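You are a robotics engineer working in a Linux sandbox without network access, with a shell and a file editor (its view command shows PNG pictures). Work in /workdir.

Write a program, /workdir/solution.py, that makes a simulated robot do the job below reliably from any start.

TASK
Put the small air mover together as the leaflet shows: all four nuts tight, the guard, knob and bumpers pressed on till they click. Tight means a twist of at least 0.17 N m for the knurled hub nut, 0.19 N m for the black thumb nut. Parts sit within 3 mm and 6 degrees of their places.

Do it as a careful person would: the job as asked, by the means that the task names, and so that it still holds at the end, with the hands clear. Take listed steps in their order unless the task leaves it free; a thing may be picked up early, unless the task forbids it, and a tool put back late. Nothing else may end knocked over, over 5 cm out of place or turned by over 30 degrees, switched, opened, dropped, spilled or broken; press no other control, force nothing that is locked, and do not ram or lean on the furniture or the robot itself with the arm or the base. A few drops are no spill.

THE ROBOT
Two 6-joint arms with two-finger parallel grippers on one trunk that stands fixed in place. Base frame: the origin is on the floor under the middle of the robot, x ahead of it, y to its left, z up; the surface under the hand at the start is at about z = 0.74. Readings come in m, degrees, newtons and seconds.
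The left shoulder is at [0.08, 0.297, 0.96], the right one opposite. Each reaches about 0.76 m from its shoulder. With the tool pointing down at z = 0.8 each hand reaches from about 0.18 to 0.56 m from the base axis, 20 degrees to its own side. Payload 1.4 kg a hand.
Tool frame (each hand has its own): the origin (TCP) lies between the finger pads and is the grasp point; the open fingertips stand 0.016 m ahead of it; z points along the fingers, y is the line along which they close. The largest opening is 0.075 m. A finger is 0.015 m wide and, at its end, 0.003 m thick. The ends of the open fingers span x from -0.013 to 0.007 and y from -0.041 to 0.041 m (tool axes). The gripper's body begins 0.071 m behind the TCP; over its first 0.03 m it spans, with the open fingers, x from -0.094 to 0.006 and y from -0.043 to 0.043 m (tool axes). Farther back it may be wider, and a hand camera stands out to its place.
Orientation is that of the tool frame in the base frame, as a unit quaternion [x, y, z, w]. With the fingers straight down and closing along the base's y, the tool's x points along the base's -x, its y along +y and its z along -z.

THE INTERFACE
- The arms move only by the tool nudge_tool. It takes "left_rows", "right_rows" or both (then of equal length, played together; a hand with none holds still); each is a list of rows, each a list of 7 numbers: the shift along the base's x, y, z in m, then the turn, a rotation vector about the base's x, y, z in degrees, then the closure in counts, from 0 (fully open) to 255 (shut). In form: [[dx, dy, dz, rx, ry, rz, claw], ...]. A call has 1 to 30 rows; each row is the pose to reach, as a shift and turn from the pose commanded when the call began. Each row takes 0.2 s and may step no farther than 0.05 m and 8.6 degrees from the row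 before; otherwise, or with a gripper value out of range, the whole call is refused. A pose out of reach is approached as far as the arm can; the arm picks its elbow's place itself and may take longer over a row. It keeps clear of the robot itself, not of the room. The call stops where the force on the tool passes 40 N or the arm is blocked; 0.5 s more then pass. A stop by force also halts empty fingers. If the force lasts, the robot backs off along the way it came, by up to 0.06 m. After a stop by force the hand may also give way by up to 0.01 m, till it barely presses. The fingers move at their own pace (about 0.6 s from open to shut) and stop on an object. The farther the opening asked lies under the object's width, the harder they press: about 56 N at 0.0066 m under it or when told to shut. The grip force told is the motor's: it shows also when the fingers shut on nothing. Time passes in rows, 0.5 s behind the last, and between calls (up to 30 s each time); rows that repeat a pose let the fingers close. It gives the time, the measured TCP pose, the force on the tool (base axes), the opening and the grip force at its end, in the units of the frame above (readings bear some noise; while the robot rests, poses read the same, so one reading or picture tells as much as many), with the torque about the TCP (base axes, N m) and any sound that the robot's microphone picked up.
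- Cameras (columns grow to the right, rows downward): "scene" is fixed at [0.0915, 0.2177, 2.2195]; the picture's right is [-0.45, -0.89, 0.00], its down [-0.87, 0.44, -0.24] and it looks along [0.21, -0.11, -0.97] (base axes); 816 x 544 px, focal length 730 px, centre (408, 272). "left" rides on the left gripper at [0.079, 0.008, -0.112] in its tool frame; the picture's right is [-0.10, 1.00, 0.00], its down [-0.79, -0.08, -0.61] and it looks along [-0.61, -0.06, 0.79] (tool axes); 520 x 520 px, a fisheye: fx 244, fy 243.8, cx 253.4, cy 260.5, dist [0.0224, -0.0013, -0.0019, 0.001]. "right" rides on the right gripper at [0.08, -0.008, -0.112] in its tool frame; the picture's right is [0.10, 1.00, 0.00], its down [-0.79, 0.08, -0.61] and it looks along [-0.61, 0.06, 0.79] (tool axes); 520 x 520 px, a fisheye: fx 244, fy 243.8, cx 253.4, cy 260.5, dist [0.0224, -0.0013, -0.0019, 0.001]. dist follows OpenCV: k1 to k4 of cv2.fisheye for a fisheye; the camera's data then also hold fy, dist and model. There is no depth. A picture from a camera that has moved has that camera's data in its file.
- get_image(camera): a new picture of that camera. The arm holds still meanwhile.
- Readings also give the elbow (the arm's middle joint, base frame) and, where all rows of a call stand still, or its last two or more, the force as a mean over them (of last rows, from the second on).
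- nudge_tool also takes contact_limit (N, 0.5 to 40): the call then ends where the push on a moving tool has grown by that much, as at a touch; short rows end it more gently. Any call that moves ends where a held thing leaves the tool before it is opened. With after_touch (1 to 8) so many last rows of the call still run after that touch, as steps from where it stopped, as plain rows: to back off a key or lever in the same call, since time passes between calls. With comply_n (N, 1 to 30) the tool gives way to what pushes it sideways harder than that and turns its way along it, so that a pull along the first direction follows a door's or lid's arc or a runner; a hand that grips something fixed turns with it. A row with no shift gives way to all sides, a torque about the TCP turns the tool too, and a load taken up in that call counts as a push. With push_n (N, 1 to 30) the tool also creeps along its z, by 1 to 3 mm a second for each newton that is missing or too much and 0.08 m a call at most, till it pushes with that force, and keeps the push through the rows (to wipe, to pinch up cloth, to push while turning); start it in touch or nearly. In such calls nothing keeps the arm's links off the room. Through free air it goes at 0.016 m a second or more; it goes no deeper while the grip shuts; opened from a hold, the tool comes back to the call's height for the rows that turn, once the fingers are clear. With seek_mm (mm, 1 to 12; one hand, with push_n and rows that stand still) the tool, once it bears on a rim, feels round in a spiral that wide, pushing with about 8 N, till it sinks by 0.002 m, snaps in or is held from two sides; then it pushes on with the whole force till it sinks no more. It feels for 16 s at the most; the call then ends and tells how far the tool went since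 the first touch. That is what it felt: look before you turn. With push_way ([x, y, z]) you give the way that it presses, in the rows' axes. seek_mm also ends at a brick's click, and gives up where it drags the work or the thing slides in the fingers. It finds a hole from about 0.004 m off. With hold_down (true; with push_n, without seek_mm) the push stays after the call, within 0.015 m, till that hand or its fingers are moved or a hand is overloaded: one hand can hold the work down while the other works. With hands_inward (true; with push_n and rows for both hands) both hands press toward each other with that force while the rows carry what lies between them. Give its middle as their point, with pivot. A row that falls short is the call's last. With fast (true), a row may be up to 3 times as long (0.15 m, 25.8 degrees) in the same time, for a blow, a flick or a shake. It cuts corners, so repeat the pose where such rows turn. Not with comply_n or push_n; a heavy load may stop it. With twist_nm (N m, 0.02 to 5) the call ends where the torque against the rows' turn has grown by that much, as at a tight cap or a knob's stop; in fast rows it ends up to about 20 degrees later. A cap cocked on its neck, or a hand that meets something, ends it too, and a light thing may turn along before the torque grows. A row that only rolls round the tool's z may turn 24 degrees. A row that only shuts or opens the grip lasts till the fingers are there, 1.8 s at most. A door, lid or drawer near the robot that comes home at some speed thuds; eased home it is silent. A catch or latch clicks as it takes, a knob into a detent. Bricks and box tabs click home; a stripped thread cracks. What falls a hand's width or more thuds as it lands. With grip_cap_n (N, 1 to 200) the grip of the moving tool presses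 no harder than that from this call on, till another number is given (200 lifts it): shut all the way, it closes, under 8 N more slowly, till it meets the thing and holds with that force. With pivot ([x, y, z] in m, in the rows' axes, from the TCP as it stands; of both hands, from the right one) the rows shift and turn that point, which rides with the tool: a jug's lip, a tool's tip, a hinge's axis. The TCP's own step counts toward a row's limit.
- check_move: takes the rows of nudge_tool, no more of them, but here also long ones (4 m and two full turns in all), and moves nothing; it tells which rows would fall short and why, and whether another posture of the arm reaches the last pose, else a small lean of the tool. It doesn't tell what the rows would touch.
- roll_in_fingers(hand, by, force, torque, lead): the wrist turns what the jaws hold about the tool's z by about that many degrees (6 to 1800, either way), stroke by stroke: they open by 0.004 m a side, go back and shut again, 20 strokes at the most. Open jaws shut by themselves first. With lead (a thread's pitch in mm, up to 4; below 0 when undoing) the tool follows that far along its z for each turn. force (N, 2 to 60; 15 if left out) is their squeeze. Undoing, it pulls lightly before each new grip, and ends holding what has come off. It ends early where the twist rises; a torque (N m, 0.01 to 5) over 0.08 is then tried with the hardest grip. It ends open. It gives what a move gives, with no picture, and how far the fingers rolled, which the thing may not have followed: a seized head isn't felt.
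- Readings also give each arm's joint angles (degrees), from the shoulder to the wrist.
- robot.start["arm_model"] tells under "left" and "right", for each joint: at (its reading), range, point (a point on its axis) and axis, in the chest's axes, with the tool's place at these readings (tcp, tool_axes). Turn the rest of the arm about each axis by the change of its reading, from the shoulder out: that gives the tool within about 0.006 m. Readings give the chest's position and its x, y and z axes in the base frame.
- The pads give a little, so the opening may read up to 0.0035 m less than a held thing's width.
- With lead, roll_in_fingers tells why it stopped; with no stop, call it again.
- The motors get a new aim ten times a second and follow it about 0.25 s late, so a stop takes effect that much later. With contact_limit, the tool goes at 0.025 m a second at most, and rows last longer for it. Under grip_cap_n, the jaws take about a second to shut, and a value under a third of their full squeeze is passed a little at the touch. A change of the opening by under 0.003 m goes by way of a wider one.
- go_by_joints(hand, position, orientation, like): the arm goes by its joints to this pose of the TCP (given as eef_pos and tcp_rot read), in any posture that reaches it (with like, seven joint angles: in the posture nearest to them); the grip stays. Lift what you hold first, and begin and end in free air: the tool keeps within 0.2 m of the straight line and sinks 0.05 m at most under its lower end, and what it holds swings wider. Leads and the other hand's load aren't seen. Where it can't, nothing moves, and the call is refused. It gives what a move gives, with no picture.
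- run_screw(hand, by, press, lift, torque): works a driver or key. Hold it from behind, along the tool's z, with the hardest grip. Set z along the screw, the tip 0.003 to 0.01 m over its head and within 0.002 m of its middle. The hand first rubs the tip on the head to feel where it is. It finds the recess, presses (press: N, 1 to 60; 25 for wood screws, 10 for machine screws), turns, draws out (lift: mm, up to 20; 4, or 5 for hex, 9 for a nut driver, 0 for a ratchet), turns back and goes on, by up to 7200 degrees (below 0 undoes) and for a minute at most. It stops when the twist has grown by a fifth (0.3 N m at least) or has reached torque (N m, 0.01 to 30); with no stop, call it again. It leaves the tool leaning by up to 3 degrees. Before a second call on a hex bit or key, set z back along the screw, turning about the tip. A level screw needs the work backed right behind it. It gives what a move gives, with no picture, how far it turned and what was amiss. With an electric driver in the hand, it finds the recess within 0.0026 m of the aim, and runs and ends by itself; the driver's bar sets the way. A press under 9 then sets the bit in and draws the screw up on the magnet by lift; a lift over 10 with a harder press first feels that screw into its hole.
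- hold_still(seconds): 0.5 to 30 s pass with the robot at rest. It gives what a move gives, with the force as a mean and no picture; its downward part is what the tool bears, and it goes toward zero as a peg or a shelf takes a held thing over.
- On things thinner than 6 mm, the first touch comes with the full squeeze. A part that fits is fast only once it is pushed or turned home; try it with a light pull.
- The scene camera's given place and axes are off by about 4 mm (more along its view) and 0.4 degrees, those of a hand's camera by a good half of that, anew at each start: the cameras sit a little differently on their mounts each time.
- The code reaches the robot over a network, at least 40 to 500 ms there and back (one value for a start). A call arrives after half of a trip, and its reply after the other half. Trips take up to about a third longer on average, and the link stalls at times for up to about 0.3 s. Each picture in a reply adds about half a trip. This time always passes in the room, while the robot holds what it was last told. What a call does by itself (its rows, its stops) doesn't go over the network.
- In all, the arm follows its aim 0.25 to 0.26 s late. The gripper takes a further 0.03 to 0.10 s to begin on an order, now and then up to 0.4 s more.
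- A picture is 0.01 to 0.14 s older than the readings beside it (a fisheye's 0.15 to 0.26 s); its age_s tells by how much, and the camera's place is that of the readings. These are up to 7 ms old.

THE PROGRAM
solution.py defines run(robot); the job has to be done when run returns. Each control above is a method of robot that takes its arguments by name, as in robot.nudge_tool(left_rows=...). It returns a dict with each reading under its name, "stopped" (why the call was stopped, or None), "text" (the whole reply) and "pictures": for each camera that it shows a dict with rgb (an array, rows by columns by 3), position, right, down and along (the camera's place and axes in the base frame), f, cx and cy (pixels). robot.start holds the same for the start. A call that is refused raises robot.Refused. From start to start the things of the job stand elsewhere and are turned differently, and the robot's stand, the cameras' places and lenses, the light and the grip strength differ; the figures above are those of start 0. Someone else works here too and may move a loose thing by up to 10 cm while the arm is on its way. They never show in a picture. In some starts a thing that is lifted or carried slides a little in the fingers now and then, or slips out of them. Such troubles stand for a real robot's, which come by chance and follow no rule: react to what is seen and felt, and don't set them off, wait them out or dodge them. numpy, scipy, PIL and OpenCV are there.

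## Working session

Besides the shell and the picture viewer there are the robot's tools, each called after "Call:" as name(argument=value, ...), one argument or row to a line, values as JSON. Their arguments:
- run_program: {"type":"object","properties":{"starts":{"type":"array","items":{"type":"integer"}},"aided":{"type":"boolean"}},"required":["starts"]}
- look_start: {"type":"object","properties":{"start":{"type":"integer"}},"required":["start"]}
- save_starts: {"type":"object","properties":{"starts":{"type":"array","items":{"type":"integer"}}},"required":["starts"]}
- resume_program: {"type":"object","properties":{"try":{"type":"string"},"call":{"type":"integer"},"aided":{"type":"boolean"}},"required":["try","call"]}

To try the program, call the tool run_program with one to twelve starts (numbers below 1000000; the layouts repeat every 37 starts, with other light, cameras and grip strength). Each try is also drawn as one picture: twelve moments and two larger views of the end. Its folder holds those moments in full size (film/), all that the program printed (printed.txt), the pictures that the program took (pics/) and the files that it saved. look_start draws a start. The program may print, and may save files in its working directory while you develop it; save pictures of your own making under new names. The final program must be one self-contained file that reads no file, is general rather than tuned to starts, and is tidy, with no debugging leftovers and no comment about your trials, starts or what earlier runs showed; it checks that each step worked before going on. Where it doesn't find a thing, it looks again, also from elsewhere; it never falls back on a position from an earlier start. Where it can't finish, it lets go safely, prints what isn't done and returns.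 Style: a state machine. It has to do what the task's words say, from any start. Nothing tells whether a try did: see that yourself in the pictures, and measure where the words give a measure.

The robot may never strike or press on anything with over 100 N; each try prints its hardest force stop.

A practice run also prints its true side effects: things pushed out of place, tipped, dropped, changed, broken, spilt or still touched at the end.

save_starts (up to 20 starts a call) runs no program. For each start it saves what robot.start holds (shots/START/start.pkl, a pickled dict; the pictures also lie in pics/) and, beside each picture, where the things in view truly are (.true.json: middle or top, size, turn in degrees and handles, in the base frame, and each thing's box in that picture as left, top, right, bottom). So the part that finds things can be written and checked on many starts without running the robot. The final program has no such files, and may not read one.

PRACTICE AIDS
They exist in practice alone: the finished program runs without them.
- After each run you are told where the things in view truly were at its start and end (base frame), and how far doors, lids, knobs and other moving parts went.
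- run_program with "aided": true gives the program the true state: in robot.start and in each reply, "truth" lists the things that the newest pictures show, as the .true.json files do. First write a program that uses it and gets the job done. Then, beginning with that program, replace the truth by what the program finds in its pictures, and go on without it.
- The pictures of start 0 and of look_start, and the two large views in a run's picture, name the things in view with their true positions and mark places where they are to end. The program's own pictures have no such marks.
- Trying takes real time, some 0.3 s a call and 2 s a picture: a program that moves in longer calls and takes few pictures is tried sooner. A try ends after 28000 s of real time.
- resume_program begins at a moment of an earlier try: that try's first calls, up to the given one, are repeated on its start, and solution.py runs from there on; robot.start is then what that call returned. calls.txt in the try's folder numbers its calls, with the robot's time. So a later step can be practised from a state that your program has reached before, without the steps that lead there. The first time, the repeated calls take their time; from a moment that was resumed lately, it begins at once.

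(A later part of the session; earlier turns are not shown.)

Call:
run_program(
  starts=[33,35,155,70,72,69,98,71,73,57,59,60],
  aided=true,
)

```text
start 33: the program ran to its end; ended at 1381 s after 866 calls; force stops 0; side effects: none; picture: runs/028_start33/film.png
truly, at the start (base frame, m): lower fan shell middle [0.576, -0.02, 0.792], turned -92.0 degrees; rubber motor mount middle [0.398, 0.338, 0.747], turned -88.0 degrees; rubber motor mount middle [0.515, 0.25, 0.747], turned -126.0 degrees; rubber motor mount middle [0.62, 0.132, 0.747], turned -97.0 degrees; fan motor middle [0.499, -0.215, 0.771], turned -69.0 degrees; white impeller middle [0.713, -0.253, 0.754], turned -101.0 degrees; green capacitor middle [0.527, -0.359, 0.763], turned 8.0 degrees; snout grille middle [0.685, -0.385, 0.784], turned -90.0 degrees; upper fan shell middle [0.676, 0.284, 0.771], turned -97.0 degrees; knurled hub nut middle [0.397, -0.153, 0.747], turned 126.0 degrees; inlet guard middle [0.602, -0.521, 0.753], turned 48.0 degrees; yellow speed knob middle [0.519, 0.359, 0.749], turned 41.0 degrees; black thumb nut middle [0.44, 0.298, 0.748], turned -1.0 degrees; black thumb nut middle [0.505, 0.494, 0.748], turned -39.0 degrees; black thumb nut middle [0.53, 0.183, 0.748], turned 11.0 degrees; rubber bumper middle [0.428, 0.05, 0.749], turned 21.0 degrees
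truly, at the end (base frame, m): lower fan shell middle [0.485, 0.001, 0.792], turned -46.0 degrees; fan motor middle [0.494, 0.041, 0.792], turned -46.0 degrees; white impeller middle [0.486, 0.034, 0.803], turned -43.0 degrees; green capacitor middle [0.419, -0.064, 0.779], turned 68.0 degrees; upper fan shell middle [0.495, 0.012, 0.815], turned -46.0 degrees; knurled hub nut middle [0.486, 0.034, 0.819], turned 115.0 degrees; inlet guard middle [0.485, 0.034, 0.853], turned 106.0 degrees; yellow speed knob middle [0.453, -0.097, 0.783], turned -46.0 degrees; black thumb nut middle [0.496, 0.135, 0.839], turned -56.0 degrees; black thumb nut middle [0.394, -0.008, 0.839], turned -160.0 degrees; black thumb nut middle [0.551, -0.045, 0.839], turned 46.0 degrees; rubber bumper middle [0.478, -0.039, 0.841], turned 15.0 degrees; rubber bumper middle [0.426, 0.076, 0.841], turned -73.0 degrees; rubber bumper middle [0.552, 0.064, 0.841], turned -33.0 degrees
The air mover is assembled.
@ 865-866 t1376+5 cpu0 guard FINISH 
END calls 866 real 3291 cpu 76

start 35: the program ran to its end; ended at 1444 s after 793 calls; force stops 2, the hardest at 46 N; side effects: none; picture: runs/028_start35/film.png
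truly, at the start (base frame, m): lower fan shell middle [0.404, -0.045, 0.792], turned -93.0 degrees; rubber motor mount middle [0.311, 0.375, 0.747], turned -32.0 degrees; rubber motor mount middle [0.222, 0.041, 0.747], turned 17.0 degrees; rubber motor mount middle [0.32, 0.332, 0.747], turned 178.0 degrees; fan motor middle [0.281, -0.273, 0.771], turned 152.0 degrees; white impeller middle [0.456, -0.266, 0.754], turned -9.0 degrees; green capacitor middle [0.268, -0.543, 0.763], turned 110.0 degrees; snout grille middle [0.535, -0.435, 0.784], turned -90.0 degrees; upper fan shell middle [0.52, 0.389, 0.771], turned 129.0 degrees; knurled hub nut middle [0.287, -0.413, 0.747], turned -15.0 degrees; inlet guard middle [0.389, -0.426, 0.753], turned -90.0 degrees; yellow speed knob middle [0.287, 0.225, 0.749], turned 26.0 degrees; black thumb nut middle [0.453, 0.193, 0.748], turned 137.0 degrees; black thumb nut middle [0.274, 0.119, 0.748], turned -36.0 degrees; black thumb nut middle [0.245, -0.088, 0.748], turned -130.0 degrees; rubber bumper middle [0.323, 0.143, 0.749], turned -33.0 degrees
truly, at the end (base frame, m): lower fan shell middle [0.375, -0.006, 0.792], turned -48.0 degrees; fan motor middle [0.379, 0.017, 0.792], turned -169.0 degrees; white impeller middle [0.377, 0.028, 0.803], turned 43.0 degrees; green capacitor middle [0.306, -0.067, 0.779], turned -138.0 degrees; snout grille middle [0.502, -0.03, 0.786], turned -48.0 degrees; upper fan shell middle [0.386, 0.005, 0.815], turned -48.0 degrees; knurled hub nut middle [0.377, 0.027, 0.819], turned 80.0 degrees; inlet guard middle [0.377, 0.028, 0.853], turned -23.0 degrees; yellow speed knob middle [0.339, -0.103, 0.783], turned -48.0 degrees; black thumb nut middle [0.391, 0.128, 0.839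], turned 35.0 degrees; black thumb nut middle [0.283, -0.011, 0.839], turned -47.0 degrees; black thumb nut middle [0.439, -0.054, 0.839], turned 150.0 degrees; rubber bumper middle [0.319, 0.072, 0.841], turned -45.0 degrees; rubber bumper middle [0.445, 0.055, 0.841], turned -108.0 degrees; rubber bumper middle [0.367, -0.045, 0.841], turned -8.0 degrees
The air mover is assembled.
@ 792-793 t1438+6 cpu0 guard FINISH 
END calls 793 real 3086 cpu 98

start 155: the program ran to its end; ended at 1441 s after 778 calls; force stops 0; side effects: none; picture: runs/028_start155/film.png
truly, at the start (base frame, m): lower fan shell middle [0.49, -0.087, 0.792], turned -94.0 degrees; rubber motor mount middle [0.327, 0.16, 0.747], turned 9.0 degrees; rubber motor mount middle [0.288, 0.238, 0.747], turned -62.0 degrees; rubber motor mount middle [0.509, 0.083, 0.747], turned 162.0 degrees; fan motor middle [0.404, -0.29, 0.771], turned 76.0 degrees; white impeller middle [0.576, -0.316, 0.754], turned 125.0 degrees; green capacitor middle [0.304, -0.468, 0.763], turned -86.0 degrees; snout grille middle [0.585, -0.435, 0.784], turned -90.0 degrees; upper fan shell middle [0.539, 0.358, 0.771], turned -73.0 degrees; knurled hub nut middle [0.301, -0.179, 0.747], turned 85.0 degrees; inlet guard middle [0.391, -0.437, 0.753], turned -89.0 degrees; yellow speed knob middle [0.439, 0.103, 0.749], turned -160.0 degrees; black thumb nut middle [0.304, 0.291, 0.748], turned -38.0 degrees; black thumb nut middle [0.586, 0.083, 0.748], turned 133.0 degrees; black thumb nut middle [0.485, 0.164, 0.748], turned 137.0 degrees; rubber bumper middle [0.372, 0.232, 0.749], turned -92.0 degrees
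truly, at the end (base frame, m): lower fan shell middle [0.401, -0.042, 0.792], turned -78.0 degrees; fan motor middle [0.416, -0.025, 0.792], turned 162.0 degrees; white impeller middle [0.42, -0.015, 0.803], turned 165.0 degrees; green capacitor middle [0.311, -0.062, 0.779], turned -38.0 degrees; snout grille middle [0.499, -0.127, 0.786], turned -78.0 degrees; upper fan shell middle [0.415, -0.04, 0.815], turned -78.0 degrees; knurled hub nut middle [0.42, -0.015, 0.819], turned -99.0 degrees; inlet guard middle [0.419, -0.016, 0.853], turned -31.0 degrees; yellow speed knob middle [0.321, -0.108, 0.783], turned -79.0 degrees; black thumb nut middle [0.318, -0.001, 0.839], turned -102.0 degrees; black thumb nut middle [0.432, -0.116, 0.839], turned 4.0 degrees; rubber bumper middle [0.392, 0.052, 0.841], turned -139.0 degrees; rubber bumper middle [0.374, -0.073, 0.841], turned -165.0 degrees; rubber bumper middle [0.492, -0.026, 0.841], turned 78.0 degrees
The air mover is assembled.
@ 777-778 t1436+5 cpu0 guard FINISH 
END calls 778 real 3384 cpu 94

start 70: the program ran to its end; ended at 1261 s after 823 calls; force stops 0; side effects: none; picture: runs/028_start70/film.png
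truly, at the start (base frame, m): lower fan shell middle [0.576, -0.02, 0.792], turned -92.0 degrees; rubber motor mount middle [0.398, 0.338, 0.747], turned -88.0 degrees; rubber motor mount middle [0.515, 0.25, 0.747], turned -126.0 degrees; rubber motor mount middle [0.62, 0.132, 0.747], turned -97.0 degrees; fan motor middle [0.499, -0.215, 0.771], turned -69.0 degrees; white impeller middle [0.713, -0.253, 0.754], turned -101.0 degrees; green capacitor middle [0.527, -0.359, 0.763], turned 8.0 degrees; snout grille middle [0.685, -0.385, 0.784], turned -90.0 degrees; upper fan shell middle [0.676, 0.284, 0.771], turned -97.0 degrees; knurled hub nut middle [0.397, -0.153, 0.747], turned 126.0 degrees; inlet guard middle [0.602, -0.521, 0.753], turned 48.0 degrees; yellow speed knob middle [0.519, 0.359, 0.749], turned 41.0 degrees; black thumb nut middle [0.44, 0.298, 0.748], turned -1.0 degrees; black thumb nut middle [0.505, 0.494, 0.748], turned -39.0 degrees; black thumb nut middle [0.53, 0.183, 0.748], turned 11.0 degrees; rubber bumper middle [0.428, 0.05, 0.749], turned 21.0 degrees
truly, at the end (base frame, m): lower fan shell middle [0.486, 0.003, 0.792], turned -44.0 degrees; fan motor middle [0.494, 0.043, 0.792], turned -45.0 degrees; white impeller middle [0.486, 0.036, 0.803], turned -71.0 degrees; green capacitor middle [0.422, -0.063, 0.779], turned 70.0 degrees; upper fan shell middle [0.496, 0.014, 0.815], turned -44.0 degrees; knurled hub nut middle [0.486, 0.036, 0.819], turned 128.0 degrees; inlet guard middle [0.486, 0.036, 0.853], turned 103.0 degrees; yellow speed knob middle [0.456, -0.096, 0.783], turned -45.0 degrees; black thumb nut middle [0.494, 0.137, 0.839], turned -51.0 degrees; black thumb nut middle [0.394, -0.009, 0.839],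 turned -138.0 degrees; black thumb nut middle [0.553, -0.042, 0.839], turned 47.0 degrees; rubber bumper middle [0.48, -0.037, 0.841], turned 16.0 degrees; rubber bumper middle [0.425, 0.077, 0.841], turned -72.0 degrees; rubber bumper middle [0.552, 0.067, 0.841], turned -27.0 degrees
The air mover is assembled.
@ 822-823 t1256+5 cpu0 guard FINISH 
END calls 823 real 3017 cpu 75

start 72: the program ran to its end; ended at 1329 s after 746 calls; force stops 2, the hardest at 51 N; side effects: none; picture: runs/028_start72/film.png
truly, at the start (base frame, m): lower fan shell middle [0.404, -0.045, 0.792], turned -93.0 degrees; rubber motor mount middle [0.311, 0.375, 0.747], turned -32.0 degrees; rubber motor mount middle [0.222, 0.041, 0.747], turned 17.0 degrees; rubber motor mount middle [0.32, 0.332, 0.747], turned 178.0 degrees; fan motor middle [0.281, -0.273, 0.771], turned 152.0 degrees; white impeller middle [0.456, -0.266, 0.754], turned -9.0 degrees; green capacitor middle [0.268, -0.543, 0.763], turned 110.0 degrees; snout grille middle [0.535, -0.435, 0.784], turned -90.0 degrees; upper fan shell middle [0.52, 0.389, 0.771], turned 129.0 degrees; knurled hub nut middle [0.287, -0.413, 0.747], turned -15.0 degrees; inlet guard middle [0.389, -0.426, 0.753], turned -90.0 degrees; yellow speed knob middle [0.287, 0.225, 0.749], turned 26.0 degrees; black thumb nut middle [0.453, 0.193, 0.748], turned 137.0 degrees; black thumb nut middle [0.274, 0.119, 0.748], turned -36.0 degrees; black thumb nut middle [0.245, -0.088, 0.748], turned -130.0 degrees; rubber bumper middle [0.323, 0.143, 0.749], turned -33.0 degrees
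truly, at the end (base frame, m): lower fan shell middle [0.388, -0.002, 0.792], turned -92.0 degrees; white impeller middle [0.413, 0.019, 0.803], turned 43.0 degrees; green capacitor middle [0.297, 0.001, 0.779], turned 178.0 degrees; snout grille middle [0.463, -0.108, 0.786], turned -91.0 degrees; upper fan shell middle [0.404, -0.003, 0.815], turned -92.0 degrees; inlet guard middle [0.389, -0.426, 0.753], turned -90.0 degrees; yellow speed knob middle [0.295, -0.047, 0.783], turned -91.0 degrees; black thumb nut middle [0.493, 0.082, 0.839], turned 123.0 degrees; black thumb nut middle [0.318, 0.057, 0.839], turned -77.0 degrees; black thumb nut middle [0.401, -0.082, 0.839], turned 70.0 degrees; rubber bumper middle [0.481, -0.008, 0.841], turned -80.0 degrees; rubber bumper middle [0.402, 0.091, 0.841], turned 90.0 degrees; rubber bumper middle [0.305, 0.292, 0.749], turned 60.0 degrees
Not done: bumper, guard
@ 745-746 t1325+4 cpu0 bumper FINISH 
END calls 746 real 3016 cpu 79

start 69: the program ran to its end; ended at 1328 s after 716 calls; force stops 0; side effects: none; picture: runs/028_start69/film.png
truly, at the start (base frame, m): lower fan shell middle [0.451, 0.027, 0.792], turned -90.0 degrees; rubber motor mount middle [0.356, 0.301, 0.747], turned -123.0 degrees; rubber motor mount middle [0.361, 0.254, 0.747], turned 156.0 degrees; rubber motor mount middle [0.719, 0.092, 0.747], turned 0.0 degrees; fan motor middle [0.401, -0.168, 0.771], turned -84.0 degrees; white impeller middle [0.637, -0.193, 0.754], turned 88.0 degrees; green capacitor middle [0.297, -0.105, 0.763], turned 4.0 degrees; snout grille middle [0.585, -0.335, 0.784], turned -90.0 degrees; upper fan shell middle [0.506, 0.342, 0.771], turned 3.0 degrees; knurled hub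 nut middle [0.285, 0.02, 0.747], turned -139.0 degrees; inlet guard middle [0.437, -0.368, 0.753], turned 64.0 degrees; yellow speed knob middle [0.459, 0.198, 0.749], turned 46.0 degrees; black thumb nut middle [0.301, 0.083, 0.748], turned -143.0 degrees; black thumb nut middle [0.301, 0.228, 0.748], turned -99.0 degrees; black thumb nut middle [0.317, 0.178, 0.748], turned 8.0 degrees; rubber bumper middle [0.382, 0.601, 0.749], turned 131.0 degrees
truly, at the end (base frame, m): lower fan shell middle [0.383, 0.026, 0.792], turned -73.0 degrees; fan motor middle [0.41, 0.057, 0.792], turned -74.0 degrees; white impeller middle [0.4, 0.054, 0.803], turned 125.0 degrees; green capacitor middle [0.295, -0.001, 0.779], turned -49.0 degrees; snout grille middle [0.488, -0.051, 0.786], turned -73.0 degrees; upper fan shell middle [0.397, 0.03, 0.815], turned -73.0 degrees; knurled hub nut middle [0.4, 0.054, 0.819], turned -123.0 degrees; inlet guard middle [0.399, 0.054, 0.853], turned 121.0 degrees; yellow speed knob middle [0.309, -0.047, 0.783], turned -72.0 degrees; black thumb nut middle [0.421, -0.046, 0.839], turned -163.0 degrees; black thumb nut middle [0.298, 0.06, 0.839], turned 162.0 degrees; black thumb nut middle [0.455, 0.14, 0.839], turned -120.0 degrees; rubber bumper middle [0.359, -0.008, 0.841], turned -23.0 degrees; rubber bumper middle [0.472, 0.05, 0.841], turned 144.0 degrees; rubber bumper middle [0.366, 0.119, 0.841], turned -67.0 degrees
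The air mover is assembled.
@ 715-716 t1323+5 cpu0 guard FINISH 
END calls 716 real 2889 cpu 71

start 98: the program ran to its end; ended at 1576 s after 847 calls; force stops 0; side effects: none; picture: runs/028_start98/film.png
truly, at the start (base frame, m): lower fan shell middle [0.558, -0.07, 0.792], turned -88.0 degrees; rubber motor mount middle [0.412, 0.298, 0.747], turned 111.0 degrees; rubber motor mount middle [0.409, -0.041, 0.747], turned 130.0 degrees; rubber motor mount middle [0.61, 0.412, 0.747], turned 162.0 degrees; fan motor middle [0.499, -0.305, 0.771], turned 162.0 degrees; white impeller middle [0.665, -0.283, 0.754], turned -2.0 degrees; green capacitor middle [0.469, -0.218, 0.763], turned 167.0 degrees; snout grille middle [0.685, -0.435, 0.784], turned -90.0 degrees; upper fan shell middle [0.639, 0.228, 0.771], turned -92.0 degrees; knurled hub nut middle [0.763, -0.384, 0.747], turned -13.0 degrees; inlet guard middle [0.544, -0.451, 0.753], turned 173.0 degrees; yellow speed knob middle [0.467, 0.224, 0.749], turned -85.0 degrees; black thumb nut middle [0.535, 0.48, 0.748], turned 4.0 degrees; black thumb nut middle [0.492, 0.08, 0.748], turned 51.0 degrees; black thumb nut middle [0.403, 0.15, 0.748], turned 0.0 degrees; rubber bumper middle [0.441, 0.082, 0.749], turned 8.0 degrees
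truly, at the end (base frame, m): lower fan shell middle [0.494, -0.082, 0.792], turned -30.0 degrees; white impeller middle [0.486, -0.05, 0.803], turned 21.0 degrees; green capacitor middle [0.448, -0.162, 0.779], turned -158.0 degrees; snout grille middle [0.623, -0.066, 0.786], turned -30.0 degrees; upper fan shell middle [0.502, -0.07, 0.815], turned -30.0 degrees; knurled hub nut middle [0.486, -0.05, 0.819], turned -84.0 degrees; inlet guard middle [0.487, -0.051, 0.853], turned -137.0 degrees; yellow speed knob middle [0.49, -0.186, 0.783], turned -30.0 degrees; black thumb nut middle [0.408, -0.116, 0.839], turned -162.0 degrees; black thumb nut middle [0.57, -0.108, 0.839], turned 120.0 degrees; black thumb nut middle [0.468, 0.05, 0.839], turned -38.0 degrees; rubber bumper middle [0.542, -0.004, 0.841], turned 76.0 degrees; rubber bumper middle [0.418, -0.026, 0.841], turned -87.0 degrees; rubber bumper middle [0.499, -0.123, 0.841], turned -122.0 degrees
The air mover is assembled.
@ 846-847 t1571+5 cpu0 guard FINISH 
END calls 847 real 3550 cpu 82

start 71: the program ran to its end; ended at 1239 s after 763 calls; force stops 0; side effects: none; picture: runs/028_start71/film.png
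truly, at the start (base frame, m): lower fan shell middle [0.548, -0.039, 0.792], turned -171.0 degrees; rubber motor mount middle [0.366, 0.135, 0.747], turned 165.0 degrees; rubber motor mount middle [0.46, 0.182, 0.747], turned -1.0 degrees; rubber motor mount middle [0.45, 0.313, 0.747], turned 114.0 degrees; fan motor middle [0.337, -0.296, 0.771], turned 27.0 degrees; white impeller middle [0.527, -0.284, 0.754], turned -103.0 degrees; green capacitor middle [0.326, -0.502, 0.763], turned -98.0 degrees; snout grille middle [0.585, -0.435, 0.784], turned -90.0 degrees; upper fan shell middle [0.646, 0.239, 0.771], turned 89.0 degrees; knurled hub nut middle [0.374, -0.069, 0.747], turned 82.0 degrees; inlet guard middle [0.458, -0.482, 0.753], turned -105.0 degrees; yellow speed knob middle [0.365, 0.035, 0.749], turned 81.0 degrees; black thumb nut middle [0.325, 0.377, 0.748], turned 11.0 degrees; black thumb nut middle [0.303, -0.155, 0.748], turned 138.0 degrees; black thumb nut middle [0.306, 0.005, 0.748], turned 149.0 degrees; rubber bumper middle [0.39, 0.087, 0.749], turned 163.0 degrees
truly, at the end (base frame, m): lower fan shell middle [0.406, -0.019, 0.792], turned -64.0 degrees; fan motor middle [0.409, 0.018, 0.792], turned 55.0 degrees; white impeller middle [0.418, 0.012, 0.803], turned -54.0 degrees; green capacitor middle [0.323, -0.058, 0.779], turned -37.0 degrees; snout grille middle [0.521, -0.079, 0.786], turned -64.0 degrees; upper fan shell middle [0.419, -0.013, 0.815], turned -64.0 degrees; knurled hub nut middle [0.418, 0.012, 0.819], turned 110.0 degrees; inlet guard middle [0.418, 0.011, 0.853], turned -42.0 degrees; yellow speed knob middle [0.344, -0.102, 0.783], turned -64.0 degrees; black thumb nut middle [0.454, -0.084, 0.839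], turned 80.0 degrees; black thumb nut middle [0.317, 0.002, 0.839], turned 141.0 degrees; rubber bumper middle [0.375, 0.071, 0.841], turned 133.0 degrees; rubber bumper middle [0.49, 0.018, 0.841], turned -1.0 degrees; rubber bumper middle [0.387, -0.055, 0.841], turned 83.0 degrees
The air mover is assembled.
@ 762-763 t1234+5 cpu0 guard FINISH 
END calls 763 real 2714 cpu 74

start 73: the program ran to its end; ended at 1316 s after 804 calls; force stops 0; side effects: none; picture: runs/028_start73/film.png
truly, at the start (base frame, m): lower fan shell middle [0.442, -0.043, 0.792], turned -89.0 degrees; rubber motor mount middle [0.258, 0.345, 0.747], turned -130.0 degrees; rubber motor mount middle [0.314, 0.313, 0.747], turned -20.0 degrees; rubber motor mount middle [0.349, 0.112, 0.747], turned -139.0 degrees; fan motor middle [0.349, -0.249, 0.771], turned 74.0 degrees; white impeller middle [0.598, -0.266, 0.754], turned -19.0 degrees; green capacitor middle [0.409, -0.535, 0.763], turned -12.0 degrees; snout grille middle [0.535, -0.385, 0.784], turned -90.0 degrees; upper fan shell middle [0.481, 0.265, 0.771], turned 175.0 degrees; knurled hub nut middle [0.236, -0.269, 0.747], turned 118.0 degrees; inlet guard middle [0.394, -0.399, 0.753], turned -39.0 degrees; yellow speed knob middle [0.282, 0.401, 0.749], turned -86.0 degrees; black thumb nut middle [0.265, 0.043, 0.748], turned -90.0 degrees; black thumb nut middle [0.4, 0.489, 0.748], turned -156.0 degrees; black thumb nut middle [0.285, 0.208, 0.748], turned 45.0 degrees; rubber bumper middle [0.371, 0.421, 0.749], turned -134.0 degrees
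truly, at the end (base frame, m): lower fan shell middle [0.397, -0.024, 0.792], turned -89.0 degrees; fan motor middle [0.415, -0.011, 0.792], turned 151.0 degrees; white impeller middle [0.42, -0.002, 0.803], turned 3.0 degrees; green capacitor middle [0.304, -0.025, 0.779], turned 23.0 degrees; snout grille middle [0.477, -0.126, 0.786], turned -88.0 degrees; upper fan shell middle [0.412, -0.025, 0.815], turned -89.0 degrees; knurled hub nut middle [0.42, -0.002, 0.819], turned 153.0 degrees; inlet guard middle [0.421, -0.002, 0.853], turned 24.0 degrees; yellow speed knob middle [0.305, -0.073, 0.783], turned -89.0 degrees; black thumb nut middle [0.413, -0.103, 0.839], turned 157.0 degrees; black thumb nut middle [0.324, 0.032, 0.839], turned 105.0 degrees; black thumb nut middle [0.497, 0.066, 0.839], turned 35.0 degrees; rubber bumper middle [0.406, 0.07, 0.841], turned -93.0 degrees; rubber bumper middle [0.366, -0.05, 0.841], turned 105.0 degrees; rubber bumper middle [0.49, -0.025, 0.841], turned -162.0 degrees
The air mover is assembled.
@ 803-804 t1311+5 cpu0 guard FINISH 
END calls 804 real 3113 cpu 74

start 57: the program ran to its end; ended at 1373 s after 737 calls; force stops 0; side effects: none; picture: runs/028_start57/film.png
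truly, at the start (base frame, m): lower fan shell middle [0.437, -0.03, 0.792], turned 88.0 degrees; rubber motor mount middle [0.388, 0.256, 0.747], turned -52.0 degrees; rubber motor mount middle [0.281, 0.31, 0.747], turned -35.0 degrees; rubber motor mount middle [0.36, 0.305, 0.747], turned -100.0 degrees; fan motor middle [0.436, -0.287, 0.771], turned -50.0 degrees; white impeller middle [0.633, -0.281, 0.754], turned 96.0 degrees; green capacitor middle [0.661, -0.44, 0.763], turned 87.0 degrees; snout grille middle [0.585, -0.435, 0.784], turned -90.0 degrees; upper fan shell middle [0.533, 0.238, 0.771], turned -89.0 degrees; knurled hub nut middle [0.325, -0.194, 0.747], turned -71.0 degrees; inlet guard middle [0.464, -0.468, 0.753], turned 179.0 degrees; yellow speed knob middle [0.47, 0.436, 0.749], turned -46.0 degrees; black thumb nut middle [0.352, 0.358, 0.748], turned -120.0 degrees; black thumb nut middle [0.333, 0.425, 0.748], turned 107.0 degrees; black thumb nut middle [0.286, -0.118, 0.748], turned 23.0 degrees; rubber bumper middle [0.351, 0.196, 0.749], turned -131.0 degrees
truly, at the end (base frame, m): lower fan shell middle [0.437, -0.03, 0.792], turned 87.0 degrees; fan motor middle [0.418, -0.042, 0.792], turned -33.0 degrees; white impeller middle [0.412, -0.051, 0.803], turned 117.0 degrees; green capacitor middle [0.529, -0.034, 0.779], turned 144.0 degrees; upper fan shell middle [0.422, -0.029, 0.815], turned 88.0 degrees; knurled hub nut middle [0.412, -0.051, 0.819], turned -75.0 degrees; inlet guard middle [0.412, -0.051, 0.853], turned -124.0 degrees; yellow speed knob middle [0.531, 0.013, 0.783], turned 87.0 degrees; black thumb nut middle [0.331, -0.113, 0.839], turned 146.0 degrees; black thumb nut middle [0.506, -0.09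, 0.839], turned 0.0 degrees; black thumb nut middle [0.425, 0.05, 0.839], turned 155.0 degrees; rubber bumper middle [0.422, -0.123, 0.841], turned -174.0 degrees; rubber bumper middle [0.344, -0.023, 0.841], turned 19.0 degrees; rubber bumper middle [0.47, -0.006, 0.841], turned -174.0 degrees
The air mover is assembled.
@ 736-737 t1368+5 cpu0 guard FINISH 
END calls 737 real 3010 cpu 68

start 59: the program ran to its end; ended at 1233 s after 696 calls; force stops 0; side effects: none; picture: runs/028_start59/film.png
truly, at the start (base frame, m): lower fan shell middle [0.451, -0.173, 0.792], turned -90.0 degrees; rubber motor mount middle [0.288, 0.146, 0.747], turned 81.0 degrees; rubber motor mount middle [0.361, -0.011, 0.747], turned 162.0 degrees; rubber motor mount middle [0.385, 0.15, 0.747], turned -119.0 degrees; fan motor middle [0.366, -0.41, 0.771], turned -3.0 degrees; white impeller middle [0.543, -0.401, 0.754], turned 71.0 degrees; green capacitor middle [0.486, -0.549, 0.763], turned -107.0 degrees; snout grille middle [0.585, -0.535, 0.784], turned -90.0 degrees; upper fan shell middle [0.53, 0.093, 0.771], turned -83.0 degrees; knurled hub nut middle [0.635, -0.232, 0.747], turned 11.0 degrees; inlet guard middle [0.401, -0.661, 0.753], turned -21.0 degrees; yellow speed knob middle [0.376, 0.296, 0.749], turned -159.0 degrees; black thumb nut middle [0.323, 0.238, 0.748], turned 145.0 degrees; black thumb nut middle [0.524, 0.298, 0.748], turned 47.0 degrees; black thumb nut middle [0.307, -0.31, 0.748], turned 9.0 degrees; rubber bumper middle [0.315, 0.098, 0.749], turned 8.0 degrees
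truly, at the end (base frame, m): lower fan shell middle [0.385, -0.085, 0.792], turned -46.0 degrees; fan motor middle [0.377, -0.049, 0.792], turned 73.0 degrees; white impeller middle [0.387, -0.052, 0.803], turned 89.0 degrees; green capacitor middle [0.318, -0.148, 0.779], turned -7.0 degrees; upper fan shell middle [0.396, -0.074, 0.815], turned -46.0 degrees; knurled hub nut middle [0.387, -0.052, 0.819], turned 9.0 degrees; inlet guard middle [0.387, -0.052, 0.853], turned 69.0 degrees; yellow speed knob middle [0.351, -0.183, 0.783], turned -46.0 degrees; black thumb nut middle [0.398, 0.049, 0.839], turned 94.0 degrees; black thumb nut middle [0.293, -0.093, 0.839], turned -22.0 degrees; black thumb nut middle [0.45, -0.132, 0.839], turned 28.0 degrees; rubber bumper middle [0.454, -0.022, 0.841], turned -20.0 degrees; rubber bumper middle [0.379, -0.124, 0.841], turned -121.0 degrees; rubber bumper middle [0.328, -0.008, 0.841], turned -121.0 degrees
The air mover is assembled.
@ 695-696 t1228+5 cpu0 guard FINISH 
END calls 696 real 2719 cpu 66

start 60: the program ran to its end; ended at 1364 s after 784 calls; force stops 0; side effects: none; picture: runs/028_start60/film.png
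truly, at the start (base frame, m): lower fan shell middle [0.567, -0.116, 0.792], turned -79.0 degrees; rubber motor mount middle [0.643, 0.372, 0.747], turned -132.0 degrees; rubber motor mount middle [0.378, 0.244, 0.747], turned 121.0 degrees; rubber motor mount middle [0.357, -0.057, 0.747], turned 5.0 degrees; fan motor middle [0.512, -0.341, 0.771], turned -86.0 degrees; white impeller middle [0.657, -0.348, 0.754], turned 168.0 degrees; green capacitor middle [0.354, -0.517, 0.763], turned -74.0 degrees; snout grille middle [0.635, -0.485, 0.784], turned -90.0 degrees; upper fan shell middle [0.584, 0.18, 0.771], turned 85.0 degrees; knurled hub nut middle [0.571, -0.639, 0.747], turned 128.0 degrees; inlet guard middle [0.508, -0.505, 0.753], turned 170.0 degrees; yellow speed knob middle [0.408, 0.096, 0.749], turned 30.0 degrees; black thumb nut middle [0.398, -0.046, 0.748], turned 85.0 degrees; black thumb nut middle [0.397, 0.01, 0.748], turned 107.0 degrees; black thumb nut middle [0.428, 0.197, 0.748], turned -89.0 degrees; rubber bumper middle [0.414, 0.412, 0.749], turned -164.0 degrees
truly, at the end (base frame, m): lower fan shell middle [0.433, -0.078, 0.792], turned -38.0 degrees; fan motor middle [0.436, -0.037, 0.792], turned -38.0 degrees; white impeller middle [0.429, -0.046, 0.803], turned -173.0 degrees; green capacitor middle [0.376, -0.151, 0.779], turned 4.0 degrees; upper fan shell middle [0.441, -0.066, 0.815], turned -37.0 degrees; knurled hub nut middle [0.429, -0.046, 0.819], turned -125.0 degrees; inlet guard middle [0.428, -0.045, 0.853], turned -127.0 degrees; yellow speed knob middle [0.414, -0.18, 0.783], turned -38.0 degrees; black thumb nut middle [0.504, -0.114, 0.839], turned 41.0 degrees; black thumb nut middle [0.425, 0.057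, 0.839], turned 59.0 degrees; black thumb nut middle [0.343, -0.1, 0.839], turned -146.0 degrees; rubber bumper middle [0.432, -0.118, 0.841], turned 108.0 degrees; rubber bumper middle [0.49, -0.006, 0.841], turned 33.0 degrees; rubber bumper middle [0.364, -0.012, 0.841], turned -8.0 degrees
The air mover is assembled.
@ 783-784 t1359+5 cpu0 guard FINISH 
END calls 784 real 2993 cpu 77
```

```bash
cd /workdir; ps aux | grep dry | head; cp -r src src_v11 2>/dev/null; ls runs/028_start72; grep -v '^ *#' runs/028_start72/out.txt | tail -50 | cut -c1-220
```

```text
agent     3555  0.0  0.0   4320  2672 ?        S    13:23   0:00 grep dry
calls.txt
film
film.png
log.pkl
out.txt
ov
pics
printed.txt
snap
solution.py
@ 661-664 t1194+3 cpu1 bumper ALIGN miss [-0.82  0.11 12.87] skew [0.21 0.  ] m0.79/20
@ 664-666 t1196+4 cpu0 bumper INSERT miss [-0.7  -1.15 -0.08] skew [0.4 0. ] m0.79/20
@ 666-670 t1200+4 cpu0 bumper RELEASE miss [-0.08 -0.85  0.  ] skew [0.32 0.  ] m0.86/41 TRUE [24.29 67.82 92.  ] yaw 12 tilt 0
bumper, choose: no hand can take the part to its seat
@ 670-670 t1204+0 cpu0 bumper CHOOSE 
@ 670-674 t1204+4 cpu1 bumper RECOVER 
@ 674-674 t1208+0 cpu0 bumper CHOOSE bumper l90 RIGHTING lean 1 tilts 50 50 -> lean 90 cost 22.3 from [0.67 0.03] to [0.38 0.32] dyaw 36
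@ 674-676 t1208+6 cpu0 bumper REACH  seen True lean 1 m0.43/28 TRUE ([0.481, -0.008, 0.841], 0)
bumper, grasp: the part is not between the fingers
@ 676-679 t1214+4 cpu0 bumper GRASP BAD gap 30.7
@ 679-683 t1218+4 cpu0 bumper RECOVER 
@ 683-683 t1222+0 cpu0 bumper CHOOSE bumper l90 RIGHTING lean 1 tilts 50 50 -> lean 90 cost 25.9 from [0.67 0.03] to [0.38 0.32] dyaw 37
bumper, reach: the left arm was stopped on its way
@ 683-684 t1222+4 cpu0 bumper REACH BAD  seen True lean 1 m0.46/18 TRUE ([0.481, -0.008, 0.841], 0)
@ 684-688 t1227+5 cpu0 bumper RECOVER 
@ 688-688 t1231+0 cpu0 bumper CHOOSE bumper l90 RIGHTING lean 1 tilts 50 50 -> lean 90 cost 29.5 from [0.67 0.03] to [0.38 0.32] dyaw 37
@ 688-690 t1231+3 cpu0 bumper REACH  seen True lean 1 m0.43/23 TRUE ([0.481, -0.008, 0.841], 0)
bumper, grasp: the part is not between the fingers
@ 690-692 t1234+2 cpu1 bumper GRASP BAD gap 30.7
@ 692-696 t1236+5 cpu1 bumper RECOVER 
bumper, choose: no hand can take the part to its seat
@ 696-696 t1241+0 cpu0 bumper CHOOSE BAD 
@ 696-700 t1241+5 cpu1 bumper RECOVER 
@ 700-700 t1246+0 cpu0 bumper CHOOSE 
@ 700-709 t1246+25 cpu3 bumper SEARCH 
@ 709-709 t1271+0 cpu0 bumper CHOOSE bumper r90 RIGHTING lean 1 tilts 50 50 -> lean 90 cost 14.1 from [ 0.69 -0.17] to [ 0.45 -0.36] dyaw -61
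bumper, reach: the right arm was stopped on its way
@ 709-710 t1271+3 cpu0 bumper REACH BAD  seen True lean 1 m0.73/39 TRUE ([0.481, -0.008, 0.841], 0)
@ 710-714 t1274+4 cpu0 bumper RECOVER 
@ 714-714 t1278+0 cpu0 bumper CHOOSE bumper r90 RIGHTING lean 1 tilts 40 40 -> lean 90 cost 17.6 from [ 0.69 -0.17] to [ 0.45 -0.36] dyaw -57
@ 714-716 t1278+2 cpu0 bumper REACH  seen True lean 1 m0.00/0 TRUE ([0.481, -0.008, 0.841], 0)
bumper, grasp: the part is not between the fingers
@ 716-719 t1280+4 cpu0 bumper GRASP BAD gap 30.7
@ 719-723 t1284+4 cpu0 bumper RECOVER 
@ 723-723 t1288+0 cpu0 bumper CHOOSE bumper r90 RIGHTING lean 1 tilts 50 50 -> lean 90 cost 15.9 from [ 0.73 -0.17] to [ 0.49 -0.2 ] dyaw 21
@ 723-725 t1288+3 cpu0 bumper REACH  seen False lean 1 m0.00/0 TRUE ([0.481, -0.008, 0.841], 0)
@ 725-725 t1291+0 cpu0 bumper CHOOSE 
@ 725-735 t1291+20 cpu3 bumper SEARCH 
@ 735-735 t1311+0 cpu0 bumper CHOOSE bumper r90 RIGHTING lean 1 tilts 50 50 -> lean 90 cost 14.4 from [ 0.74 -0.18] to [ 0.49 -0.2 ] dyaw 32
@ 735-737 t1311+4 cpu0 bumper REACH  seen True lean 1 m0.48/19 TRUE ([0.481, -0.008, 0.841], 0)
bumper, grasp: the part is not between the fingers
@ 737-739 t1315+2 cpu0 bumper GRASP BAD gap 30.5
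@ 739-743 t1317+5 cpu0 bumper RECOVER 
@ 743-743 t1322+0 cpu0 bumper CHOOSE 
@ 743-745 t1322+3 cpu0 bumper SEARCH 
bumper, choose: no hand can take the part to its seat
@ 745-745 t1325+0 cpu0 bumper CHOOSE BAD 
Not done: bumper, guard
@ 745-746 t1325+4 cpu0 bumper FINISH 
END calls 746 real 3016 cpu 79
```

```bash
cd /workdir; wc -l tmp/dry_a.txt tmp/dry_b.txt; cat tmp/dry_a.txt tmp/dry_b.txt | grep -v 'cpu[0-9]*  $' | cut -c1-250 | tail -40
```

```text
  1 tmp/dry_a.txt
  1 tmp/dry_b.txt
  2 total
nohup: failed to run command 'setsid': No such file or directory
nohup: failed to run command 'setsid': No such file or directory
```

```bash
cd /workdir; grep -v '^ *#' runs/028_start72/out.txt | grep -n 'bumper' | cut -c1-200 | head -60; head -40 runs/028_start72/out.txt | cut -c1-200; ls runs/028_start72/ov | tail -20; ls runs/028_start72/snap | tail -30
```

```text
133:@ 622-622 t1127+0 cpu1 bumper CHOOSE bumper l0 cost 8.4 from [0.47 0.13] to [0.42 0.21] dyaw 0
134:@ 622-626 t1127+13 cpu0 bumper REACH 
135:@ 626-630 t1140+6 cpu0 bumper GRASP gap 18.8
136:@ 630-631 t1146+5 cpu0 bumper CARRY 
137:@ 631-633 t1150+2 cpu0 bumper ALIGN miss [ 0.24 -0.68  6.22] skew [0.45 0.  ] m0.79/20
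138:@ 633-634 t1153+2 cpu0 bumper INSERT miss [-0.49  0.73 -1.4 ] skew [0.12 0.  ] m0.79/20
139:@ 634-638 t1154+4 cpu0 bumper RELEASE miss [-0.19  0.71 -0.  ] skew [0. 0.] m0.86/24 TRUE [-121.11  -95.36    0.  ] yaw 59 tilt 0
140:@ 638-638 t1158+0 cpu0 bumper CHOOSE bumper l20 cost 3.3 from [0.32 0.14] to seat dyaw -92
141:@ 638-640 t1158+3 cpu1 bumper REACH 
142:@ 640-644 t1161+6 cpu0 bumper GRASP gap 18.9
143:@ 644-645 t1167+3 cpu0 bumper CARRY 
144:@ 645-648 t1171+2 cpu1 bumper ALIGN miss [-0.23 -0.74 14.12] skew [0.17 0.  ] m0.84/25
145:@ 648-650 t1173+4 cpu0 bumper INSERT miss [ 0.68 -1.18 -0.37] skew [0.46 0.  ] m0.84/25
146:@ 650-654 t1177+4 cpu0 bumper RELEASE miss [ 0.85 -0.82  0.  ] skew [0.27 0.  ] m0.86/28 TRUE [24.29 67.82 92.  ] yaw 12 tilt 0
147:@ 654-654 t1181+0 cpu0 bumper CHOOSE bumper l10 cost 2.7 from [0.42 0.21] to seat dyaw 13
148:@ 654-656 t1181+4 cpu0 bumper REACH 
149:@ 656-660 t1184+6 cpu0 bumper GRASP gap 18.6
150:@ 660-661 t1190+4 cpu0 bumper CARRY 
151:@ 661-664 t1194+3 cpu1 bumper ALIGN miss [-0.82  0.11 12.87] skew [0.21 0.  ] m0.79/20
152:@ 664-666 t1196+4 cpu0 bumper INSERT miss [-0.7  -1.15 -0.08] skew [0.4 0. ] m0.79/20
153:@ 666-670 t1200+4 cpu0 bumper RELEASE miss [-0.08 -0.85  0.  ] skew [0.32 0.  ] m0.86/41 TRUE [24.29 67.82 92.  ] yaw 12 tilt 0
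154:bumper, choose: no hand can take the part to its seat
155:@ 670-670 t1204+0 cpu0 bumper CHOOSE 
156:@ 670-674 t1204+4 cpu1 bumper RECOVER 
157:@ 674-674 t1208+0 cpu0 bumper CHOOSE bumper l90 RIGHTING lean 1 tilts 50 50 -> lean 90 cost 22.3 from [0.67 0.03] to [0.38 0.32] dyaw 36
158:@ 674-676 t1208+6 cpu0 bumper REACH  seen True lean 1 m0.43/28 TRUE ([0.481, -0.008, 0.841], 0)
159:bumper, grasp: the part is not between the fingers
160:@ 676-679 t1214+4 cpu0 bumper GRASP BAD gap 30.7
161:@ 679-683 t1218+4 cpu0 bumper RECOVER 
162:@ 683-683 t1222+0 cpu0 bumper CHOOSE bumper l90 RIGHTING lean 1 tilts 50 50 -> lean 90 cost 25.9 from [0.67 0.03] to [0.38 0.32] dyaw 37
163:bumper, reach: the left arm was stopped on its way
164:@ 683-684 t1222+4 cpu0 bumper REACH BAD  seen True lean 1 m0.46/18 TRUE ([0.481, -0.008, 0.841], 0)
165:@ 684-688 t1227+5 cpu0 bumper RECOVER 
166:@ 688-688 t1231+0 cpu0 bumper CHOOSE bumper l90 RIGHTING lean 1 tilts 50 50 -> lean 90 cost 29.5 from [0.67 0.03] to [0.38 0.32] dyaw 37
167:@ 688-690 t1231+3 cpu0 bumper REACH  seen True lean 1 m0.43/23 TRUE ([0.481, -0.008, 0.841], 0)
168:bumper, grasp: the part is not between the fingers
169:@ 690-692 t1234+2 cpu1 bumper GRASP BAD gap 30.7
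170:@ 692-696 t1236+5 cpu1 bumper RECOVER 
171:bumper, choose: no hand can take the part to its seat
172:@ 696-696 t1241+0 cpu0 bumper CHOOSE BAD 
173:@ 696-700 t1241+5 cpu1 bumper RECOVER 
174:@ 700-700 t1246+0 cpu0 bumper CHOOSE 
175:@ 700-709 t1246+25 cpu3 bumper SEARCH 
176:@ 709-709 t1271+0 cpu0 bumper CHOOSE bumper r90 RIGHTING lean 1 tilts 50 50 -> lean 90 cost 14.1 from [ 0.69 -0.17] to [ 0.45 -0.36] dyaw -61
177:bumper, reach: the right arm was stopped on its way
178:@ 709-710 t1271+3 cpu0 bumper REACH BAD  seen True lean 1 m0.73/39 TRUE ([0.481, -0.008, 0.841], 0)
179:@ 710-714 t1274+4 cpu0 bumper RECOVER 
180:@ 714-714 t1278+0 cpu0 bumper CHOOSE bumper r90 RIGHTING lean 1 tilts 40 40 -> lean 90 cost 17.6 from [ 0.69 -0.17] to [ 0.45 -0.36] dyaw -57
181:@ 714-716 t1278+2 cpu0 bumper REACH  seen True lean 1 m0.00/0 TRUE ([0.481, -0.008, 0.841], 0)
182:bumper, grasp: the part is not between the fingers
183:@ 716-719 t1280+4 cpu0 bumper GRASP BAD gap 30.7
184:@ 719-723 t1284+4 cpu0 bumper RECOVER 
185:@ 723-723 t1288+0 cpu0 bumper CHOOSE bumper r90 RIGHTING lean 1 tilts 50 50 -> lean 90 cost 15.9 from [ 0.73 -0.17] to [ 0.49 -0.2 ] dyaw 21
186:@ 723-725 t1288+3 cpu0 bumper REACH  seen False lean 1 m0.00/0 TRUE ([0.481, -0.008, 0.841], 0)
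187:@ 725-725 t1291+0 cpu0 bumper CHOOSE 
188:@ 725-735 t1291+20 cpu3 bumper SEARCH 
189:@ 735-735 t1311+0 cpu0 bumper CHOOSE bumper r90 RIGHTING lean 1 tilts 50 50 -> lean 90 cost 14.4 from [ 0.74 -0.18] to [ 0.49 -0.2 ] dyaw 32
190:@ 735-737 t1311+4 cpu0 bumper REACH  seen True lean 1 m0.48/19 TRUE ([0.481, -0.008, 0.841], 0)
191:bumper, grasp: the part is not between the fingers
192:@ 737-739 t1315+2 cpu0 bumper GRASP BAD gap 30.5
tilts 9
  #1 t3 r 10r [ -7.95 -41.4  -44.25] 41d c0.0  -> [ 267.1 -473.9  959.7] F[ 4.  -2.1  0.9] Mz0.02 g75.1/0  
  #2 t6 l 11r [ -54.39 -171.14  -51.34] 51d c0.0  -> [291.6  23.6 919.7] F[-0.3  0.3  1. ] Mz0.05 g75.0/0  
  #3 look l fin0.85/38 low0.82/751
  #4 t10 l 8r [165.59 -54.29   2.96] 16d c0.0  -> [460.  -31.8 923.7] F[-7.8  5.9 -1.2] Mz0.05 g75.0/0  
  #5 look l fin0.85/38 low0.82/662
  #6 t16 l 16r [105.87 462.23  -1.05] 58d c0.0  -> [563.6 432.5 922.6] F[-8.1 -1.7 -0.8] Mz0.0 g75.0/0  
  #7 look l fin0.85/38
  #8 t19 l 10r [-159.5  -164.42    3.36] 23d c0.0  -> [402.4 268.2 922.8] F[ 5.1 -1.7  0.6] Mz0.05 g75.0/0  
  #9 look l fin0.83/38 low0.80/776
  #10 t23 l 10r [-45.86 232.59  -3.63] 41d c0.0  -> [358.7 499.9 920.6] F[-3.9 -3.5 -1.6] Mz-0.02 g75.0/0  
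  #11 look l fin0.85/38
  #12 t25 l 6r [-88.84 -32.87  41.63] 5d c0.0  -> [271.4 466.  960.4] F[3.3 2.5 0.7] Mz-0.07 g75.0/0  
  #13 t30 r 18r [ 24.22 450.56 -41.76] 90d c0.0  -> [291.4 -22.2 920.7] F[-4.6 -3.4 -0.8] Mz-0.02 g75.1/0  
  #14 look r fin0.79/37 low0.78/660
  #15 t34 r 8r [165.35  78.42  13.08] 24d c0.0  -> [456.   54.2 932.5] F[-2.7 -2.4 -0.2] Mz0.02 g75.1/0  
  #16 look r fin0.82/36 low0.82/386
  #17 t38 r 17r [ 106.41 -492.99   -2.63] 54d c0.0  -> [ 566.  -440.   930.9] F[-9.   1.9 -2.7] Mz0.03 g75.1/0  
  #18 look r fin0.81/38
  #19 t42 r 10r [-155.74  171.46   -1.15] 20d c0.0  -> [ 408.4 -266.6  926.3] F[ 4.6 -0.3  0.7] Mz0.04 g75.1/0  
  #20 look r fin0.79/38 low0.80/837
  #21 t46 r 11r [ -57.91 -254.27   -1.01] 38d c0.0  -> [ 351.9 -522.   927.4] F[-4.   2.6 -1.2] Mz-0.05 g75.1/0  
  #22 look r fin0.65/38 low0.84/75 gri0.82/75
@ 0-22 t0+46 cpu8 mount SURVEY unseen [] bounds [ 0.21 -0.56  0.72  0.46]
@ 22-22 t46+0 cpu0 mount CHOOSE 
@ 22-22 t46+0 cpu1 mount ARRANGE lower r20 cost 0.7 from [ 0.43 -0.03] to [0.41 0.02] dyaw 0
  #23 t52 r 21r [ 19.13 588.89 -86.07] 71d c180.0  -> [369.3  68.6 842.9] F[-0.2 -0.6  1.2] Mz0.03 g22.4/0  
  #24 look r fin0.85/36 low0.78/602
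@ 22-24 t46+7 cpu0 mount REACH 
  #25 t55 r 8r [ -3.97  -0.28 -56.26] 1d c180.0  -> [366.3  65.9 785.6] F[-3.7 -3.9  1.9] Mz-0.01 g22.4/0  
  #26 look r fin0.85/31 low0.72/453
  #27 t57 r 3r [3.35 4.38 6.64] 1d c180.0  -> [370.3  71.1 790.7] F[-1.7 -2.5 -1.5] Mz0.0 g22.4/0  
  #28 t58 r 1r [0. 0. 0.] 0d c255.0 {'grip_cap_n': 200} -> [370.3  70.7 790.8] F[ 2.6  3.2 -0.1] Mz-0.33 g4.8/52  
@ 24-28 t52+6 cpu0 mount GRASP gap 4.8
  #29 t61 r 9r [-20.91  48.19  -2.28] 2d c255.0  -> [353.8 106.4 788.5] F[  0.8 -13.3   3.5] Mz0.22 g5.5/52  
  #30 t62 r 6r [-5.09 20.08  3.64] 5d c255.0  -> [349.5 117.9 789.6] F[  0.8 -12.7   5.8] Mz0.23 g5.4/52  
  #31 t64 r 4r [  6.85 -24.82  -1.19] 6d c255.0  -> [350.7 115.3 790.4] F[-3.9 -7.5  0. ] Mz0.03 g5.4/52  
  #32 t65 r 1r [0. 0. 0.] 0d c180.0 {'grip_cap_n': 200} -> [350.4 116.2 790.8] F[-2.1 -3.2 -0.5] Mz-0.03 g22.1/0  
  #33 t67 r 6r [ 0.41  0.6  45.83] 0d c180.0  -> [351.2 117.5 833.9] F[-0.2  0.4 -3.4] Mz-0.01 g22.1/0  
  #34 look r fin0.85/37 low0.76/601
696.jpg
700.jpg
703.jpg
705.jpg
707.jpg
709.jpg
714.jpg
716.jpg
719.jpg
723.jpg
725.jpg
727.jpg
729.jpg
731.jpg
733.jpg
735.jpg
737.jpg
739.jpg
743.jpg
745.jpg
0356.pkl
0362.pkl
0374.pkl
0442.pkl
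0450.pkl
0459.pkl
0471.pkl
0538.pkl
0546.pkl
0554.pkl
0564.pkl
0622.pkl
0631.pkl
0638.pkl
0645.pkl
0654.pkl
0661.pkl
0670.pkl
0674.pkl
0683.pkl
0688.pkl
0696.pkl
0700.pkl
0709.pkl
0714.pkl
0723.pkl
0725.pkl
0735.pkl
0743.pkl
0745.pkl
```

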